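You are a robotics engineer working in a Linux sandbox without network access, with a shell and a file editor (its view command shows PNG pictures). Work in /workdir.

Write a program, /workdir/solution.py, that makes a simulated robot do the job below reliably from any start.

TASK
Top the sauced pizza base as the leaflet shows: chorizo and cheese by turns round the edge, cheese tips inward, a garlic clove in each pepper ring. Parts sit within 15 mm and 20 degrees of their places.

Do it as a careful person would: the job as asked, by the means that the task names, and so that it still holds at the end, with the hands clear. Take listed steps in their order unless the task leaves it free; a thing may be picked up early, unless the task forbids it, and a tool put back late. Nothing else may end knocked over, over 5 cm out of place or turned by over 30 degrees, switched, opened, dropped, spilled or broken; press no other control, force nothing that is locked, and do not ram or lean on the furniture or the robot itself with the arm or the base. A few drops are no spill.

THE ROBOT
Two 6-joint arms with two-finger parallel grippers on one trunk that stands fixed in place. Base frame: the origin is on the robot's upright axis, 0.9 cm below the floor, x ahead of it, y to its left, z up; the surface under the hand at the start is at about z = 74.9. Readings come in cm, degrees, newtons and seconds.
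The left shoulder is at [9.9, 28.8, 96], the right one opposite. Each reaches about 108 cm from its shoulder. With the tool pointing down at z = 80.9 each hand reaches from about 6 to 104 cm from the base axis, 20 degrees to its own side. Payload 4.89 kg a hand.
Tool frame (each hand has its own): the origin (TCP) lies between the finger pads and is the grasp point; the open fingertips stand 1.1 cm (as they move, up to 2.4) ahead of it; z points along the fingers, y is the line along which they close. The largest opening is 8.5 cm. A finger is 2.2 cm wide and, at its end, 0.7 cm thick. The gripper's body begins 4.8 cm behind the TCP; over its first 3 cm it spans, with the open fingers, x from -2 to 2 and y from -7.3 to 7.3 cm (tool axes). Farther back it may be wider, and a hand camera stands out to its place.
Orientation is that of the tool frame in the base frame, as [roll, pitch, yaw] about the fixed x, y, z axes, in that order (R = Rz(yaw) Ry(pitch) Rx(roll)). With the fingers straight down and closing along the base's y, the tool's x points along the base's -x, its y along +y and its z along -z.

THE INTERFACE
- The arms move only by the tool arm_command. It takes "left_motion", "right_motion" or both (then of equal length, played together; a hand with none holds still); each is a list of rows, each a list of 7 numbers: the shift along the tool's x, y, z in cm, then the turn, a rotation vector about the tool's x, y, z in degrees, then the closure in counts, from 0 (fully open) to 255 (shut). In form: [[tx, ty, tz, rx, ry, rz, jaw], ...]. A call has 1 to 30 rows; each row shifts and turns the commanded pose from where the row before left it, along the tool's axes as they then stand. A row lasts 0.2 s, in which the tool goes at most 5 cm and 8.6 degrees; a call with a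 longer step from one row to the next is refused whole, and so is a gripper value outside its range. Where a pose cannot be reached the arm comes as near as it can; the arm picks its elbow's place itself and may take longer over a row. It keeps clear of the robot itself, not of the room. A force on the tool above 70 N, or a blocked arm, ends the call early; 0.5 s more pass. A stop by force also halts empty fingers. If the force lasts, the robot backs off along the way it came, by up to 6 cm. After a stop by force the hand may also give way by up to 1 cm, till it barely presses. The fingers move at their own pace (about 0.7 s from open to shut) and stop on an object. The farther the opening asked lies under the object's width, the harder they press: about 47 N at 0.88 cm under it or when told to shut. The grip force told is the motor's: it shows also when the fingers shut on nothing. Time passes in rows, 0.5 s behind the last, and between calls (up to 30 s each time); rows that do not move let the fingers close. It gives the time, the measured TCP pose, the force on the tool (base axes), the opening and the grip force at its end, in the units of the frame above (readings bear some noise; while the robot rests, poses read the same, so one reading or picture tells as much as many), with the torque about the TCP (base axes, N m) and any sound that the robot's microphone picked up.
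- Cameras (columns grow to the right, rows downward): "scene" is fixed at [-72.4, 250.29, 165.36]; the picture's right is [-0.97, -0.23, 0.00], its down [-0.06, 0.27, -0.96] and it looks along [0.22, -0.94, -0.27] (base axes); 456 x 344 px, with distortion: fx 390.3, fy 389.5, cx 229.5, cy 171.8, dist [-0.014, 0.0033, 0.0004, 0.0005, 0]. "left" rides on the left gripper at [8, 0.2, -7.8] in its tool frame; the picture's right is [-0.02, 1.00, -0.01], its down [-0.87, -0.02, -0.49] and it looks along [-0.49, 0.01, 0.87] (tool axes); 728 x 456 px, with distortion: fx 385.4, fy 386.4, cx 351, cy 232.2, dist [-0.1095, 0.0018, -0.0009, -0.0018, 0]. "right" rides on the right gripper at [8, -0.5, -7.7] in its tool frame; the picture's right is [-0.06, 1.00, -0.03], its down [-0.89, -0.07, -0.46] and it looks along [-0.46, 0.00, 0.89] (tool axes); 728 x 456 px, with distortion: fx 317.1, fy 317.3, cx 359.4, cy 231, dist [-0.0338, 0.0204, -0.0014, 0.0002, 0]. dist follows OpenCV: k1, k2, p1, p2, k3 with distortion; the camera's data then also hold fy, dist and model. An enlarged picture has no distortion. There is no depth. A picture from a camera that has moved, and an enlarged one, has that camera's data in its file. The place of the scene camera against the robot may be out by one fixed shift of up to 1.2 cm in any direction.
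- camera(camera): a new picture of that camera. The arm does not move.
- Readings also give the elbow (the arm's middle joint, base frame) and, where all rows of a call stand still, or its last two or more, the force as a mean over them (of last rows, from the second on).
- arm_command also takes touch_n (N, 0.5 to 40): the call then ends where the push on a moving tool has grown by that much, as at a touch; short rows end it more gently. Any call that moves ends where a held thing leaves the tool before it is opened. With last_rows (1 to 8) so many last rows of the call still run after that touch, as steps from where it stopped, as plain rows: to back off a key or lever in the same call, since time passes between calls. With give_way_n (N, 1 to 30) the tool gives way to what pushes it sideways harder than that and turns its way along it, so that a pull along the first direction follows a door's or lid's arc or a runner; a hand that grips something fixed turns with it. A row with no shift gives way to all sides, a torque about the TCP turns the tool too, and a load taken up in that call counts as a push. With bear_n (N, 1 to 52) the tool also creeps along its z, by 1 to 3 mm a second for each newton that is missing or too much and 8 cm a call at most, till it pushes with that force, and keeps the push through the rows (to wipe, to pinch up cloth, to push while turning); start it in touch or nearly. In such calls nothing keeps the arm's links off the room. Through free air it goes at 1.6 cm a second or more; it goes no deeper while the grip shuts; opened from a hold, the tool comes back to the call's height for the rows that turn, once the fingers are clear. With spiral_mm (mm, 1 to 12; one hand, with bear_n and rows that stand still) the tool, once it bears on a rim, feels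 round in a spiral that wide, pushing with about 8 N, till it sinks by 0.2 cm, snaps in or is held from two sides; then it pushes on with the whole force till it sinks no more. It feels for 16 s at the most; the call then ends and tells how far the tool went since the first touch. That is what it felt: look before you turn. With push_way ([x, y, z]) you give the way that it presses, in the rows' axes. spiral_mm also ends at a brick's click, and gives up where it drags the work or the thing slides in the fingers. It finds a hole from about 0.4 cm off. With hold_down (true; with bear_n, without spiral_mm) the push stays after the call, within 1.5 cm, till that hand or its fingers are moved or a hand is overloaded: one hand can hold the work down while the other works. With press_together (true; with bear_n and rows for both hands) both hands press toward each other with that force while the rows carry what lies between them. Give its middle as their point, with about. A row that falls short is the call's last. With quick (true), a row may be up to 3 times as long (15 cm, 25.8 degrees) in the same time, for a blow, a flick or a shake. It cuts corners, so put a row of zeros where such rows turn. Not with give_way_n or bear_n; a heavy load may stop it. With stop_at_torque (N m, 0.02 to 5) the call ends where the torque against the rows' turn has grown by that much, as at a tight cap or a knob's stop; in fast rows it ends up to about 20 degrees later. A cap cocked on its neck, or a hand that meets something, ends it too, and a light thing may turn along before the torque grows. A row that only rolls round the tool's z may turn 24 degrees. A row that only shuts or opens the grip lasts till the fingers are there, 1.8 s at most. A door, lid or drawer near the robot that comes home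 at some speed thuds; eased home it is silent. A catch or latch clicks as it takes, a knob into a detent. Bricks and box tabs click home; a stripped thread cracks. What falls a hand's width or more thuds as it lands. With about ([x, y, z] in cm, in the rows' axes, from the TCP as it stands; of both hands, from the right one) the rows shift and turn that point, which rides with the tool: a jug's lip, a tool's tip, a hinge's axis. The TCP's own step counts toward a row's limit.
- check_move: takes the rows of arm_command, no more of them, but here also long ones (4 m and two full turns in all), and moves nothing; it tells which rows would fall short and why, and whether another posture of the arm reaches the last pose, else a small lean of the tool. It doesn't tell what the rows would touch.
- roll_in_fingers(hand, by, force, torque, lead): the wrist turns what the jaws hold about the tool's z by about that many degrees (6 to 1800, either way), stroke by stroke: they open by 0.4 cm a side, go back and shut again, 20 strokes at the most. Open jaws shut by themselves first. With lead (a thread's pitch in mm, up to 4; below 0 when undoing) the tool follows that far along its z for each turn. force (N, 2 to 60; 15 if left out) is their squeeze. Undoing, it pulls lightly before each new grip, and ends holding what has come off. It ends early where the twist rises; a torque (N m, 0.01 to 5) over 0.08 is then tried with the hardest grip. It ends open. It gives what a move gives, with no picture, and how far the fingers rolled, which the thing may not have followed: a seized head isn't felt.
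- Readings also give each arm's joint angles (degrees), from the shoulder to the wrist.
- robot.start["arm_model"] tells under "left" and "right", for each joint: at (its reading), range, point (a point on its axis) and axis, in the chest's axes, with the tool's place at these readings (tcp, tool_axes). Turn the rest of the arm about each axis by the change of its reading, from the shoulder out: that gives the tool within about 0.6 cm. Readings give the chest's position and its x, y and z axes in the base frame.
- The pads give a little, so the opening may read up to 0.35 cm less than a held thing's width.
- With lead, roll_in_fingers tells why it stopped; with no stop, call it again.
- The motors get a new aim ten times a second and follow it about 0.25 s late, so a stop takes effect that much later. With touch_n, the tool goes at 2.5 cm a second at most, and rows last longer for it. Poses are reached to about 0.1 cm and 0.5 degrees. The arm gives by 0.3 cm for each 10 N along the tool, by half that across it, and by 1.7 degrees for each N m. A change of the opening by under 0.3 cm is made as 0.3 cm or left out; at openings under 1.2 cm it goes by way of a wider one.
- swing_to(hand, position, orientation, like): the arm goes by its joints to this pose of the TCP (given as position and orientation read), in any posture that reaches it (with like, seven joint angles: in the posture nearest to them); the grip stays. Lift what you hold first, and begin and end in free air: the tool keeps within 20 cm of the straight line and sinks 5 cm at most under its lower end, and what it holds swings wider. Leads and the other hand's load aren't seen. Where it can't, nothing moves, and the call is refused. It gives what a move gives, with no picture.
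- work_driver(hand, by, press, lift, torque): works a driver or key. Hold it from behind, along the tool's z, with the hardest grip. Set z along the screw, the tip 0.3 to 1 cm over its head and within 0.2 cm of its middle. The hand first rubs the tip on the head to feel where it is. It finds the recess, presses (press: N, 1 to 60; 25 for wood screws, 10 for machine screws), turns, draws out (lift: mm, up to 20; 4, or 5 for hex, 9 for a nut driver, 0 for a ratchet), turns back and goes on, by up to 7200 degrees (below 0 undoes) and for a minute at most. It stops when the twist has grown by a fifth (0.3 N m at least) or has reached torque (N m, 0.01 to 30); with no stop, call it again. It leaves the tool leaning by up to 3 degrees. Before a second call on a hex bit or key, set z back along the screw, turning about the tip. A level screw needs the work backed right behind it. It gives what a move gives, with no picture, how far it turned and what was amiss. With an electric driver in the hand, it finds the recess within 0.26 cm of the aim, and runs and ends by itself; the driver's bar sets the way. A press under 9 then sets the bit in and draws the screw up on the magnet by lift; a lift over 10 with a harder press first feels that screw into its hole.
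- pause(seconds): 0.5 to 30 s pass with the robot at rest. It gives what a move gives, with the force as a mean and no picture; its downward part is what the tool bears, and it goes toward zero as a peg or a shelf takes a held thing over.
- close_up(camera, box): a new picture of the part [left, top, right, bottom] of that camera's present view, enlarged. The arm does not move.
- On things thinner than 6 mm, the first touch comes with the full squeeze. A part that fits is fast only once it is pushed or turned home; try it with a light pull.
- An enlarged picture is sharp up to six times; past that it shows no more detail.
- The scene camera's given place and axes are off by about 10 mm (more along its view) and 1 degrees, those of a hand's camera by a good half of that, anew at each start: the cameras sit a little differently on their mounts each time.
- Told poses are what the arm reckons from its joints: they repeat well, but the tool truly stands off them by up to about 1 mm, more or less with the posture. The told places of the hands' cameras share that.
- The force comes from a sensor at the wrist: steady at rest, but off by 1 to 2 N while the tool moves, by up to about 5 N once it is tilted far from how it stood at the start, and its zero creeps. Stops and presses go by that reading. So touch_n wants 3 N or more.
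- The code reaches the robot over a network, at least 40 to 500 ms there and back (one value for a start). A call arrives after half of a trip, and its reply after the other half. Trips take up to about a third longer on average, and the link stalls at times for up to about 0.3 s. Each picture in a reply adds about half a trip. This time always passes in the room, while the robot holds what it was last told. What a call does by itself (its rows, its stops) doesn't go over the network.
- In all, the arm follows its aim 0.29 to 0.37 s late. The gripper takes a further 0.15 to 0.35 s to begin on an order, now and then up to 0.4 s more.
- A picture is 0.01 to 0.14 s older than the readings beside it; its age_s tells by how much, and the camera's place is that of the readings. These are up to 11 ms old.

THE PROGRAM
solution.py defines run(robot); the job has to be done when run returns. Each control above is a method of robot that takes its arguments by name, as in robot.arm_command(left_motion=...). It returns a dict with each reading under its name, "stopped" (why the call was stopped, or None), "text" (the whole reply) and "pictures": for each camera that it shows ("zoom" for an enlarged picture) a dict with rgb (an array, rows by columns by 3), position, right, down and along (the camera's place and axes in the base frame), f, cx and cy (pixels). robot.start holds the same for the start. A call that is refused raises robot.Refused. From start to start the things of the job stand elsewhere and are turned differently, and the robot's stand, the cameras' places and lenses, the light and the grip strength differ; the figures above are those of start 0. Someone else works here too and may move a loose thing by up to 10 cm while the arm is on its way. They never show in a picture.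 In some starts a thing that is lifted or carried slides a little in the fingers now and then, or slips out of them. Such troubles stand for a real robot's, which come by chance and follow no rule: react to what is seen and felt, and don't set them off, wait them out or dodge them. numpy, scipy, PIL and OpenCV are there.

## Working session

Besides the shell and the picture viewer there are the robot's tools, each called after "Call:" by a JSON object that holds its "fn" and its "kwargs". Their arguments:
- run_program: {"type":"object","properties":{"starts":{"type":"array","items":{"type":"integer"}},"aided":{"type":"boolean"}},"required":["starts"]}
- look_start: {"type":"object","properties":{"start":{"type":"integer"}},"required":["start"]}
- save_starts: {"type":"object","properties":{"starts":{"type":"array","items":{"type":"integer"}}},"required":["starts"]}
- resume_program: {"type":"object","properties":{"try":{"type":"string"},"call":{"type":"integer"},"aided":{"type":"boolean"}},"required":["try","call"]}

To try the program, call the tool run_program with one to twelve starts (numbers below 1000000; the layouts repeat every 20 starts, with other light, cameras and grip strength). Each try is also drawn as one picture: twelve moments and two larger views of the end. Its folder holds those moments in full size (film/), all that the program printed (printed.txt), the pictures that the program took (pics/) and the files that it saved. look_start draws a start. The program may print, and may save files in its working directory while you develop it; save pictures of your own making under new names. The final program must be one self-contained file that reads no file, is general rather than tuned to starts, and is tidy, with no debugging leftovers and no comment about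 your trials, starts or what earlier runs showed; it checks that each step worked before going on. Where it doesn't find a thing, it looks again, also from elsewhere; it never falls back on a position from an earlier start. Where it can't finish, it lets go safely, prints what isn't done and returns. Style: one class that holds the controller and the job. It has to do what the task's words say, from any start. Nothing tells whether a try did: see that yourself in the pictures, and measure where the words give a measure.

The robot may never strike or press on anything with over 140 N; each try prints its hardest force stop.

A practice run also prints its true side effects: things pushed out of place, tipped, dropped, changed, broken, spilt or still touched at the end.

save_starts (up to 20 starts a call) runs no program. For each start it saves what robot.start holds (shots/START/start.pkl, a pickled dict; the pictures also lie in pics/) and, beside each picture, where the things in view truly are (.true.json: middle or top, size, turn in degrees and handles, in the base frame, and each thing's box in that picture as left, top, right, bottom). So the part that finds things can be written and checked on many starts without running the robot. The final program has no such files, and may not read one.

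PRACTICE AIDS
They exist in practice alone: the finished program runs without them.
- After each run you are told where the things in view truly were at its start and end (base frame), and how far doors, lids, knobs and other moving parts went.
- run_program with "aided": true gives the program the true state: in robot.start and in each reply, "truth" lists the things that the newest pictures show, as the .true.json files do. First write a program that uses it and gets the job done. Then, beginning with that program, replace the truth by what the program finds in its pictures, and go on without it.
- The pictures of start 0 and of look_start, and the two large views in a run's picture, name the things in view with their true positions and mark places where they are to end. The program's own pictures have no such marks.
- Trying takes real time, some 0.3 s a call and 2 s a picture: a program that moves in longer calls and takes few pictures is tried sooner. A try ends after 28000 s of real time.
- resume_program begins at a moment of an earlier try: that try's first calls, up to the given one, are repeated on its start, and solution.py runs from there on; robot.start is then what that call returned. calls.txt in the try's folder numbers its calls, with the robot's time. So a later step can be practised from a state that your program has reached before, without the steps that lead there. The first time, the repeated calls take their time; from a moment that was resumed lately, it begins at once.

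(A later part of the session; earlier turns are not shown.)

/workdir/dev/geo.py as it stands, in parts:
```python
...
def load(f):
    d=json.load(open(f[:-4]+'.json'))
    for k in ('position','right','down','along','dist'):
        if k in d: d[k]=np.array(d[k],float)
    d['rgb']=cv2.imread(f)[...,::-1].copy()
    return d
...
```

Call:
{"fn": "run_program", "kwargs": {"starts": [2,13], "aided": true}}

```text
start 2: the program ran to its end; ended at 827 s after 520 calls; force stops 0; side effects: none; picture: runs/014_start2/film.png
truly, at the start (base frame, cm): chorizo slice middle [78.0, 16.3, 74.9], turned -120.0 degrees; sheep cheese piece middle [71.1, -50.4, 75.0], turned 26.0 degrees; chorizo slice middle [56.5, 10.1, 74.9], turned 66.0 degrees; sheep cheese piece middle [40.8, -20.3, 73.8], turned -66.0 degrees; chorizo slice middle [43.9, 2.1, 73.8], turned -12.0 degrees; sheep cheese piece middle [61.0, -28.0, 75.0], turned 171.0 degrees; chorizo slice middle [82.1, 20.6, 73.8], turned 174.0 degrees; chorizo slice middle [78.5, 36.2, 73.8], turned 111.0 degrees; sheep cheese piece middle [43.4, -31.6, 73.8], turned 4.0 degrees; chorizo slice middle [62.0, 15.1, 74.9], turned -104.0 degrees; sheep cheese piece middle [64.5, -55.5, 73.8], turned -100.0 degrees; yellow pepper ring middle [67.2, -32.0, 75.0], turned -51.0 degrees; garlic clove middle [91.9, 23.3, 74.0], turned -54.0 degrees; green pepper ring middle [64.1, -42.4, 75.0], turned -171.0 degrees; yellow pepper ring middle [67.1, 27.6, 75.0], turned -89.0 degrees; garlic clove middle [80.0, 8.0, 74.0], turned 103.0 degrees
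truly, at the end (base frame, cm): chorizo slice middle [78.0, 16.3, 74.9], turned -120.0 degrees; sheep cheese piece middle [71.1, -50.4, 75.0], turned 26.0 degrees; chorizo slice middle [56.5, 10.1, 74.9], turned 66.0 degrees; sheep cheese piece middle [40.8, -20.3, 73.8], turned -66.0 degrees; chorizo slice middle [43.9, 2.1, 73.8], turned -12.0 degrees; sheep cheese piece middle [61.0, -28.0, 75.0], turned 171.0 degrees; chorizo slice middle [82.1, 20.6, 73.8], turned 174.0 degrees; chorizo slice middle [78.5, 36.2, 73.8], turned 111.0 degrees; sheep cheese piece middle [43.4, -31.6, 73.8], turned 4.0 degrees; chorizo slice middle [62.0, 15.1, 74.9], turned -104.0 degrees; sheep cheese piece middle [64.5, -55.5, 73.8], turned -100.0 degrees; yellow pepper ring middle [67.2, -32.0, 75.0], turned -51.0 degrees; garlic clove middle [91.9, 23.3, 74.0], turned -54.0 degrees; green pepper ring middle [64.1, -42.4, 75.0], turned -171.0 degrees; garlic clove middle [85.4, -35.0, 74.0], turned -116.0 degrees; yellow pepper ring middle [67.1, 27.6, 75.0], turned -89.0 degrees

start 13: the program ran to its end; ended at 887 s after 520 calls; force stops 0; side effects: none; picture: runs/014_start13/film.png
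truly, at the start (base frame, cm): chorizo slice middle [53.9, 29.8, 74.3], turned 75.0 degrees; sheep cheese piece middle [61.7, -31.2, 75.4], turned 126.0 degrees; chorizo slice middle [43.9, 38.3, 74.3], turned -99.0 degrees; sheep cheese piece middle [72.8, -15.0, 75.4], turned -149.0 degrees; chorizo slice middle [77.1, 41.3, 75.4], turned -122.0 degrees; sheep cheese piece middle [98.0, -23.3, 74.3], turned 2.0 degrees; chorizo slice middle [72.4, 26.6, 75.4], turned 40.0 degrees; sheep cheese piece middle [76.7, -38.9, 74.3], turned -34.0 degrees; chorizo slice middle [100.7, 35.2, 74.3], turned -157.0 degrees; chorizo slice middle [56.6, 23.4, 74.3], turned 175.0 degrees; sheep cheese piece middle [58.4, -13.0, 74.3], turned 106.0 degrees; green pepper ring middle [70.1, 53.2, 74.3], turned -106.0 degrees; garlic clove middle [90.5, 39.5, 75.6], turned 125.0 degrees; garlic clove middle [91.7, -18.1, 74.5], turned -168.0 degrees; green pepper ring middle [78.9, -32.6, 75.4], turned 16.0 degrees; garlic clove middle [88.6, 35.4, 75.6], turned -100.0 degrees
truly, at the end (base frame, cm): chorizo slice middle [53.9, 29.8, 74.3], turned 75.0 degrees; sheep cheese piece middle [61.7, -31.2, 75.4], turned 126.0 degrees; chorizo slice middle [43.9, 38.3, 74.3], turned -99.0 degrees; sheep cheese piece middle [72.8, -15.0, 75.4], turned -149.0 degrees; chorizo slice middle [77.1, 41.3, 75.4], turned -122.0 degrees; chorizo slice middle [72.4, 26.6, 75.4], turned 40.0 degrees; sheep cheese piece middle [76.7, -38.9, 74.3], turned -34.0 degrees; chorizo slice middle [100.7, 35.2, 74.3], turned -157.0 degrees; chorizo slice middle [56.6, 23.4, 74.3], turned 175.0 degrees; sheep cheese piece middle [58.4, -13.0, 74.3], turned 106.0 degrees; green pepper ring middle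 [70.1, 53.2, 74.3], turned -106.0 degrees; garlic clove middle [90.5, 39.5, 75.6], turned 125.0 degrees; yellow pepper ring middle [77.7, -21.4, 75.4], turned -60.0 degrees; green pepper ring middle [78.9, -32.6, 75.4], turned 16.0 degrees; garlic clove middle [88.6, 35.4, 75.6], turned -100.0 degrees; yellow pepper ring middle [82.0, 32.4, 75.4], turned 34.0 degrees
```

```bash
cd /workdir; python3 - <<'E'
import numpy as np,collections
for s in (2,13):
    D=np.load(f'runs/014_start{s}/D.npy')
    for st in (.33,.7):
        print(s,st,'open',sorted(collections.Counter(np.round(D[D[:,0]==st,3],1).tolist()).items()))
        for n in range(1,7):
            d=D[(D[:,0]==st)&(D[:,1]==n)]
            print('  ',n,'t %.1f-%.1f'%(d[:,2].min(),d[:,2].max()),sorted(collections.Counter(np.round(d[:,4],1).tolist()).items()),'Fmax',d[:,5].max(),d[:,6].sum())
E
```

```text
2 0.33 open [(0.3, 242), (0.4, 12)]
   1 t 1.1-1.7 [(-0.1, 1), (0.0, 45)] Fmax 0.2 0.0
   2 t 1.2-1.3 [(0.0, 34)] Fmax 0.1 0.0
   3 t 1.4-1.5 [(0.0, 50)] Fmax 0.2 0.0
   4 t 1.6-1.9 [(0.0, 42)] Fmax 0.2 0.0
   5 t 1.8-1.9 [(0.0, 40)] Fmax 0.2 0.0
   6 t 2.0-2.1 [(0.0, 42)] Fmax 0.2 0.0
2 0.7 open [(0.7, 256), (0.8, 10)]
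   1 t 1.1-1.7 [(-0.1, 1), (0.0, 37)] Fmax 0.2 0.0
   2 t 1.2-1.3 [(0.0, 62)] Fmax 0.2 0.0
   3 t 1.4-1.5 [(0.0, 32)] Fmax 0.2 0.0
   4 t 1.6-1.7 [(0.0, 48)] Fmax 0.2 0.0
   5 t 1.8-1.9 [(0.0, 52)] Fmax 0.2 0.0
   6 t 2.0-2.1 [(-0.1, 1), (0.0, 33)] Fmax 0.1 0.0
13 0.33 open [(0.3, 254)]
   1 t 1.1-1.8 [(0.0, 25), (0.1, 21)] Fmax 0.1 0.0
   2 t 1.3-2.0 [(0.0, 23), (0.1, 11)] Fmax 0.2 0.0
   3 t 1.5-1.6 [(0.0, 33), (0.1, 17)] Fmax 0.1 0.0
   4 t 1.7-1.8 [(0.0, 29), (0.1, 13)] Fmax 0.2 0.0
   5 t 1.9-2.0 [(0.0, 30), (0.1, 10)] Fmax 0.2 0.0
   6 t 2.1-2.2 [(0.0, 25), (0.1, 17)] Fmax 0.2 0.0
13 0.7 open [(0.7, 266)]
   1 t 1.1-1.8 [(0.0, 21), (0.1, 17)] Fmax 0.2 0.0
   2 t 1.3-2.0 [(0.0, 37), (0.1, 25)] Fmax 0.2 0.0
   3 t 1.5-1.6 [(0.0, 21), (0.1, 11)] Fmax 0.1 0.0
   4 t 1.7-1.8 [(0.0, 28), (0.1, 20)] Fmax 0.3 0.0
   5 t 1.9-2.0 [(0.0, 34), (0.1, 18)] Fmax 0.2 0.0
   6 t 2.1-2.2 [(0.0, 22), (0.1, 12)] Fmax 0.2 0.0
```

```bash
cd /workdir; cat > solution.py <<'E'
import numpy as np, cv2
def run(robot):
    h='left'; ims=[]
    C=lambda g:255*(1-g/8.5)
    def pic(): ims.append(cv2.resize(robot.close_up(camera=h,box=[220,230,490,400])['pictures']['zoom']['rgb'].astype(np.uint8),(364,228)))
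    def go(g): return robot.arm_command(left_motion=[[0,0,0,0,0,0,C(g)]])
    pic(); f=open('log.txt','w')
    for ask in (4.78,4.70,4.66,4.62,4.58,4.54,4.5):
        o=[]
        for i in range(25):
            r0=go(5.3); r=go(ask); dt=r['clock']-r0['clock']
            o.append('%.1f'%r['left_grasp_force']+('(t%.1f g%.2f%s)'%(dt,r['left_finger_gap'],' S' if r['stopped'] else '') if dt>1.65 or i==0 or r['stopped'] else ''))
        print(ask,*o,file=f,flush=True); pic()
    cv2.imwrite('series.png',np.vstack([np.hstack(ims[i:i+4]) for i in (0,4)])[...,::-1])
E
```

```text
(no output)
```

Call:
{"fn": "resume_program", "kwargs": {"try": "011_start13", "call": 362}}

```text
start 13: the program ran to its end; ended at 1061 s after 358 calls; force stops 0; side effects: basque ring yellow broken; the hand isn't clear of basque ring yellow; picture: runs/015_start13/film.png
truly, at the start (base frame, cm): chorizo slice middle [53.9, 29.8, 74.3], turned 75.0 degrees; sheep cheese piece middle [61.7, -31.2, 75.4], turned 126.0 degrees; chorizo slice middle [43.9, 38.3, 74.3], turned -99.0 degrees; sheep cheese piece middle [72.8, -15.0, 75.4], turned -149.0 degrees; chorizo slice middle [77.1, 41.3, 75.4], turned -122.0 degrees; sheep cheese piece middle [98.0, -23.3, 74.3], turned 2.0 degrees; chorizo slice middle [72.4, 26.6, 75.4], turned 40.0 degrees; sheep cheese piece middle [76.7, -38.9, 74.3], turned -34.0 degrees; chorizo slice middle [100.7, 35.2, 74.3], turned -157.0 degrees; chorizo slice middle [56.6, 23.4, 74.3], turned 175.0 degrees; sheep cheese piece middle [58.4, -13.0, 74.3], turned 106.0 degrees; green pepper ring middle [70.1, 53.2, 74.3], turned -106.0 degrees; garlic clove middle [90.5, 39.5, 75.6], turned 125.0 degrees; garlic clove middle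 [91.7, -18.1, 74.5], turned -168.0 degrees; green pepper ring middle [78.9, -32.6, 75.4], turned 16.0 degrees; garlic clove middle [88.6, 35.4, 75.6], turned -100.0 degrees
truly, at the end (base frame, cm): sheep cheese piece middle [61.7, -31.2, 75.4], turned 126.0 degrees; sheep cheese piece middle [72.8, -15.0, 75.4], turned -149.0 degrees; chorizo slice middle [77.1, 41.4, 75.4], turned -123.0 degrees; sheep cheese piece middle [98.0, -23.3, 74.3], turned 2.0 degrees; chorizo slice middle [72.4, 26.7, 75.4], turned 40.0 degrees; sheep cheese piece middle [76.7, -38.9, 74.3], turned -34.0 degrees; chorizo slice middle [100.7, 35.3, 74.3], turned -157.0 degrees; sheep cheese piece middle [95.4, -34.6, 74.3], turned -18.0 degrees; sheep cheese piece middle [58.4, -13.0, 74.3], turned 106.0 degrees; green pepper ring middle [70.1, 53.3, 74.3], turned -106.0 degrees; green pepper ring middle [78.9, -32.6, 75.4], turned 16.0 degrees; garlic clove middle [88.6, 35.4, 75.6], turned -100.0 degrees; yellow pepper ring middle [82.1, 32.4, 75.4], turned 34.0 degrees; maple topping board middle [77.1, 33.3, 74.5], turned -99.0 degrees; sauced pizza base middle [73.9, 4.8, 75.4], turned -139.0 degrees; leaflet middle [104.3, 7.0, 87.5], turned -91.0 degrees
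```

```bash
cd /workdir; cat runs/015_start13/log.txt; python3 - <<'E'
import cv2,numpy as np
a=cv2.imread('runs/015_start13/series.png').astype(int)
for i in range(8):
    im=a[i//4*228:(i//4+1)*228,i%4*364:(i%4+1)*364]; m=(im[...,1]-2.2*im[...,0]>15)[95:125]; x=np.where(m.mean(0)>.4)[0]; print(x.max()-x.min(),end=' ')
E
```

```text
4.78 0.1(t1.4 g4.84) 0.1 0.0 0.0 0.0 0.0 0.1 0.0 0.1 0.0 0.1 0.1 0.0 0.0 0.1 0.1 0.1 0.1 0.1 0.1 0.0 0.0 0.0 0.0 0.0
4.7 0.0(t1.4 g4.72) 0.0 0.0 0.1 0.0 0.0 0.1 0.1 0.1 0.1 0.2 0.1 0.0 0.1 0.2 0.0 0.1 0.1 0.0 0.0 0.0 0.0 0.2 0.0 0.1
4.66 1.6(t1.2 g4.67) 0.6 0.1 0.0 0.0 0.1 0.1 0.0 0.1 0.2 0.1 0.0 0.1 0.1 0.0 0.0 0.0 0.1 0.1 0.0 0.0 0.0 0.1 0.0 0.1
4.62 0.6(t1.2 g4.67) 0.4 0.0 0.0 0.1 0.1 0.1 0.1 0.0 0.0 0.1 0.1 0.1 0.0 1.6 0.1 0.1 0.1 0.0 0.0 0.0 0.0 0.0 0.0 0.0
4.58 1.6(t1.3 g4.67) 1.8 1.5 1.4 1.6 2.4 1.2 1.6 1.8 0.6 1.7 1.3 1.0 2.0 1.6 0.6 1.9 1.5 0.6 1.7 1.7 1.1 1.5 1.3 1.4
4.54 2.3(t1.5 g4.48) 2.0 2.1 1.5 0.0(t2.1 g4.52 S) 0.0 0.0 0.1 0.0 0.0 0.0 0.0 0.0 0.1 0.1 0.0 0.1 0.2 0.0 0.1 0.0 0.1 0.0 0.1 0.1
4.5 0.0(t1.2 g4.52) 0.1 0.1 0.0 0.2 0.0 0.1 0.0 0.1 0.0 0.1 0.1 0.1 0.1 0.0 0.0 0.2 0.1 0.0 0.1 0.0 0.1 0.1 0.0 0.0
175 177 177 175 175 175 162 162 
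```

```bash
cd /workdir; cat > solution.py <<'E'
import numpy as np, cv2
def run(robot):
    h='left'; ims=[]
    C=lambda g:255*(1-g/8.5)
    def pic(): ims.append(cv2.resize(robot.close_up(camera=h,box=[170,230,440,400])['pictures']['zoom']['rgb'].astype(np.uint8),(364,228)))
    def go(g): return robot.arm_command(left_motion=[[0,0,0,0,0,0,C(g)]])
    def mv(y,z,g): return robot.arm_command(left_motion=[[0,y/5,z/5,0,0,0,C(g)]]*5+[[0]*6+[C(g)]]*2)
    mv(0,-2,5.25); go(1.8); mv(2.17,0,1.8); mv(0,1.79,1.8)
    pic(); f=open('log.txt','w')
    for ask in (.5,.42,.34,.26,.18,.1):
        o=[]
        for i in range(8):
            r0=go(1.8); r=go(ask); dt=r['clock']-r0['clock']
            o.append('%.1f'%r['left_grasp_force']+('(t%.1f g%.2f%s)'%(dt,r['left_finger_gap'],' S' if r['stopped'] else '') if dt>1.65 or i==0 or r['stopped'] else ''))
        r=mv(0,-3,ask); pic(); mv(0,3,ask)
        print(ask,*o,'| up',r['left_grasp_force'],r['left_finger_gap'],r['stopped'],file=f,flush=True)
    go(1.8); pic(); mv(0,-8,1.8)
    cv2.imwrite('series.png',np.vstack([np.hstack(ims[i:i+4]) for i in (0,4)])[...,::-1])
E
```

```text
(no output)
```

Call:
{"fn": "resume_program", "kwargs": {"try": "011_start13", "call": 362}}

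```text
start 13: the program ran to its end; ended at 775 s after 122 calls; force stops 0; side effects: basque ring yellow broken; picture: runs/016_start13/film.png
truly, at the start (base frame, cm): chorizo slice middle [53.9, 29.8, 74.3], turned 75.0 degrees; sheep cheese piece middle [61.7, -31.2, 75.4], turned 126.0 degrees; chorizo slice middle [43.9, 38.3, 74.3], turned -99.0 degrees; sheep cheese piece middle [72.8, -15.0, 75.4], turned -149.0 degrees; chorizo slice middle [77.1, 41.3, 75.4], turned -122.0 degrees; sheep cheese piece middle [98.0, -23.3, 74.3], turned 2.0 degrees; chorizo slice middle [72.4, 26.6, 75.4], turned 40.0 degrees; sheep cheese piece middle [76.7, -38.9, 74.3], turned -34.0 degrees; chorizo slice middle [100.7, 35.2, 74.3], turned -157.0 degrees; chorizo slice middle [56.6, 23.4, 74.3], turned 175.0 degrees; sheep cheese piece middle [58.4, -13.0, 74.3], turned 106.0 degrees; green pepper ring middle [70.1, 53.2, 74.3], turned -106.0 degrees; garlic clove middle [90.5, 39.5, 75.6], turned 125.0 degrees; garlic clove middle [91.7, -18.1, 74.5], turned -168.0 degrees; green pepper ring middle [78.9, -32.6, 75.4], turned 16.0 degrees; garlic clove middle [88.6, 35.4, 75.6], turned -100.0 degrees
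truly, at the end (base frame, cm): sheep cheese piece middle [61.7, -31.2, 75.4], turned 126.0 degrees; sheep cheese piece middle [72.8, -15.0, 75.4], turned -149.0 degrees; chorizo slice middle [77.0, 41.4, 75.4], turned -123.0 degrees; sheep cheese piece middle [98.0, -23.3, 74.3], turned 2.0 degrees; chorizo slice middle [72.4, 26.7, 75.4], turned 40.0 degrees; sheep cheese piece middle [76.7, -38.9, 74.3], turned -34.0 degrees; chorizo slice middle [100.7, 35.3, 74.3], turned -157.0 degrees; sheep cheese piece middle [95.4, -34.6, 74.3], turned -18.0 degrees; sheep cheese piece middle [58.4, -13.0, 74.3], turned 106.0 degrees; green pepper ring middle [70.1, 53.3, 74.3], turned -106.0 degrees; garlic clove middle [90.5, 39.5, 75.6], turned 125.0 degrees; green pepper ring middle [78.9, -32.6, 75.4], turned 16.0 degrees; garlic clove middle [88.6, 35.4, 75.6], turned -100.0 degrees; yellow pepper ring middle [81.8, 33.1, 75.2], turned 35.0 degrees; maple topping board middle [77.1, 33.3, 74.5], turned -99.0 degrees; sauced pizza base middle [73.9, 4.8, 75.4], turned -139.0 degrees
```

```bash
cd /workdir; cat runs/016_start13/log.txt
```

```text
0.5 19.3(t1.3 g0.68) 4.8 4.2 19.6 5.0 4.8 4.5 4.6 | up 4.9 0.6 None
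0.42 22.2(t1.4 g0.56) 4.4 4.1 4.1 4.6 4.8 4.4 4.0 | up 3.7 0.56 None
0.34 22.4(t1.6 g0.48) 21.4 22.0 21.1 22.3 21.3 22.0 21.8 | up 21.1 0.4 None
0.26 20.9(t1.8 g0.40) 20.4(t1.8 g0.36) 20.3(t1.8 g0.36) 20.1(t1.9 g0.36) 20.9(t2.0 g0.36) 20.7(t2.1 g0.36 S) 20.3(t1.8 g0.36) 20.5(t1.8 g0.36) | up 20.9 0.36 None
0.18 20.0(t1.8 g0.36) 19.5 20.6 20.1(t2.0 g0.36) 20.4(t1.9 g0.36) 20.4 19.3 19.9 | up 19.7 0.36 None
0.1 20.1(t1.3 g0.36) 20.2 20.8 20.6 20.7 20.2 20.8 20.6 | up 20.4 0.36 None
```

View /workdir/runs/016_start13/series.png

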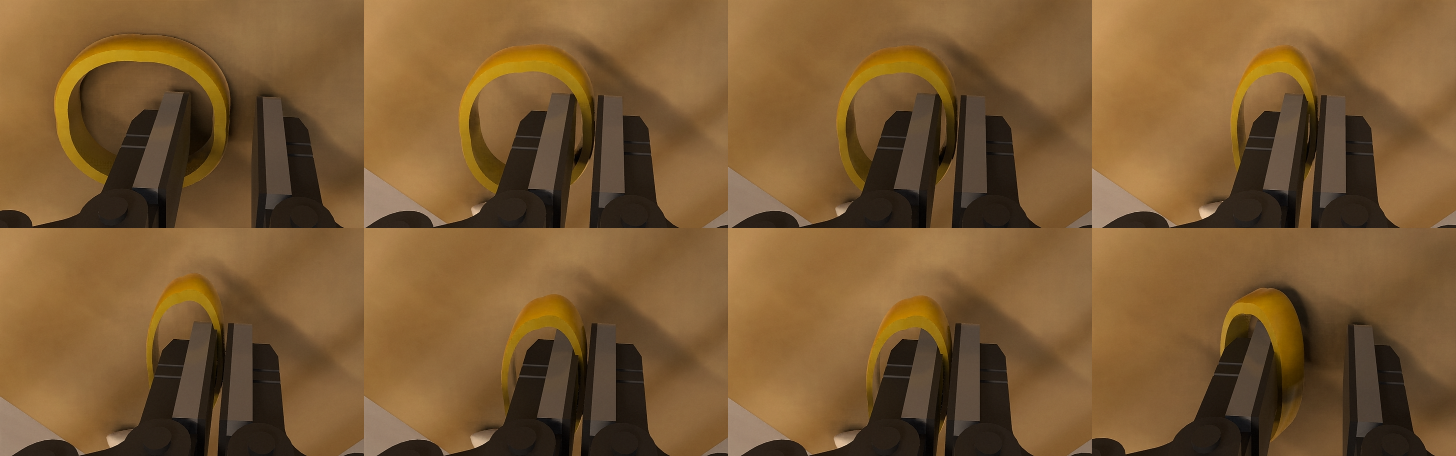

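```bash
cd /workdir
cat > solution.py <<'E'
import numpy as np, cv2
def run(robot):
    h='left'; ims=[]
    C=lambda g:255*(1-g/8.5)
    def pic(): ims.append(cv2.resize(robot.close_up(camera=h,box=[220,230,490,400])['pictures']['zoom']['rgb'].astype(np.uint8),(364,228)))
    def go(g): return robot.arm_command(left_motion=[[0,0,0,0,0,0,C(g)]])
    def mv(y,z,g): return robot.arm_command(left_motion=[[0,y/5,z/5,0,0,0,C(g)]]*5+[[0]*6+[C(g)]]*2)
    mv(0,-2,5.25); go(.6); mv(0,1.79,.6)
    pic(); f=open('log.txt','w')
    for ask in (1.5,1.6,1.7,1.8,1.9,2.0,2.1,2.2,2.3,2.4):
        o=[]
        for i in range(6):
            r0=go(.6); r=go(ask); dt=r['clock']-r0['clock']
            o.append('%.1f'%r['left_grasp_force']+('(t%.1f g%.2f%s)'%(dt,r['left_finger_gap'],' S' if r['stopped'] else '') if dt>1.65 or i==0 or r['stopped'] else ''))
        F=r['left_force']
        r=mv(0,-3,ask); pic(); mv(0,3,ask)
        print(ask,*o,F,'| up',r['left_grasp_force'],r['left_finger_gap'],r['stopped'],file=f,flush=True)
        if abs(r['left_grasp_force'])>7: break
    go(.6); pic(); mv(0,-8,.6)
    while len(ims)%4: ims.append(ims[0]*0)
    cv2.imwrite('series.png',np.vstack([np.hstack(ims[i:i+4]) for i in range(0,len(ims),4)])[...,::-1])
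E
```

```text
(no output)
```

Call:
{"fn": "resume_program", "kwargs": {"try": "011_start13", "call": 362}}

```text
start 13: the program ran to its end; ended at 831 s after 157 calls; force stops 0; side effects: none; picture: runs/017_start13/film.png
truly, at the start (base frame, cm): chorizo slice middle [53.9, 29.8, 74.3], turned 75.0 degrees; sheep cheese piece middle [61.7, -31.2, 75.4], turned 126.0 degrees; chorizo slice middle [43.9, 38.3, 74.3], turned -99.0 degrees; sheep cheese piece middle [72.8, -15.0, 75.4], turned -149.0 degrees; chorizo slice middle [77.1, 41.3, 75.4], turned -122.0 degrees; sheep cheese piece middle [98.0, -23.3, 74.3], turned 2.0 degrees; chorizo slice middle [72.4, 26.6, 75.4], turned 40.0 degrees; sheep cheese piece middle [76.7, -38.9, 74.3], turned -34.0 degrees; chorizo slice middle [100.7, 35.2, 74.3], turned -157.0 degrees; chorizo slice middle [56.6, 23.4, 74.3], turned 175.0 degrees; sheep cheese piece middle [58.4, -13.0, 74.3], turned 106.0 degrees; green pepper ring middle [70.1, 53.2, 74.3], turned -106.0 degrees; garlic clove middle [90.5, 39.5, 75.6], turned 125.0 degrees; garlic clove middle [91.7, -18.1, 74.5], turned -168.0 degrees; green pepper ring middle [78.9, -32.6, 75.4], turned 16.0 degrees; garlic clove middle [88.6, 35.4, 75.6], turned -100.0 degrees
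truly, at the end (base frame, cm): sheep cheese piece middle [61.7, -31.2, 75.4], turned 126.0 degrees; sheep cheese piece middle [72.8, -15.0, 75.4], turned -149.0 degrees; chorizo slice middle [77.1, 41.4, 75.4], turned -123.0 degrees; sheep cheese piece middle [98.0, -23.3, 74.3], turned 2.0 degrees; chorizo slice middle [72.5, 26.7, 75.4], turned 40.0 degrees; sheep cheese piece middle [76.7, -38.9, 74.3], turned -34.0 degrees; chorizo slice middle [100.7, 35.3, 74.3], turned -157.0 degrees; sheep cheese piece middle [95.4, -34.6, 74.3], turned -18.0 degrees; sheep cheese piece middle [58.4, -13.0, 74.3], turned 106.0 degrees; green pepper ring middle [70.1, 53.3, 74.3], turned -106.0 degrees; garlic clove middle [90.6, 39.5, 75.6], turned 125.0 degrees; green pepper ring middle [78.9, -32.6, 75.4], turned 16.0 degrees; garlic clove middle [88.7, 35.4, 75.6], turned -100.0 degrees; yellow pepper ring middle [82.1, 32.6, 75.5], turned 16.0 degrees; maple topping board middle [77.2, 33.3, 74.5], turned -99.0 degrees; sauced pizza base middle [73.9, 4.8, 75.4], turned -139.0 degrees
```

```bash
cd /workdir; cat runs/017_start13/log.txt
```

```text
1.5 0.0(t1.2 g1.52) 0.0 0.1 0.1 0.2 0.0 [0.5, 0.2, 0.6] | up 0.0 1.48 None
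1.6 0.0(t1.4 g1.64) 0.2 0.0 0.0 0.1 0.1 [0.1, 0.5, 0.7] | up 0.0 1.64 None
1.7 0.0(t1.1 g1.68) 0.0 0.0 0.0 0.0 0.1 [0.0, 0.3, 0.8] | up 0.1 1.72 None
1.8 0.0(t1.4 g1.76) 0.0 0.1 0.0 0.0 0.0 [0.5, 0.4, 0.6] | up 0.0 1.76 None
1.9 0.0(t1.4 g1.88) 0.1 0.1 0.1 0.0 0.1 [0.0, 0.4, 0.2] | up 0.1 1.88 None
2.0 0.0(t1.4 g1.96) 0.1 0.1 0.0 0.0 0.1 [-0.2, 0.6, 0.5] | up 0.1 1.93 None
2.1 0.1(t1.4 g2.00) 0.0 0.0 0.1 0.1 0.1 [0.2, 0.3, 0.4] | up 0.0 2.0 None
2.2 0.0(t1.6 g2.12) 0.1 0.0 0.0 0.0 0.1 [0.1, 0.2, 0.7] | up 0.0 2.16 None
2.3 0.1(t1.3 g2.20) 0.0 0.1 0.0 0.2 0.0 [0.1, 0.7, 1.1] | up 0.0 2.28 None
2.4 0.0(t1.3 g2.44) 0.0 0.0 0.0 0.1 0.0 [0.0, 0.4, 0.6] | up 0.0 2.44 None
```

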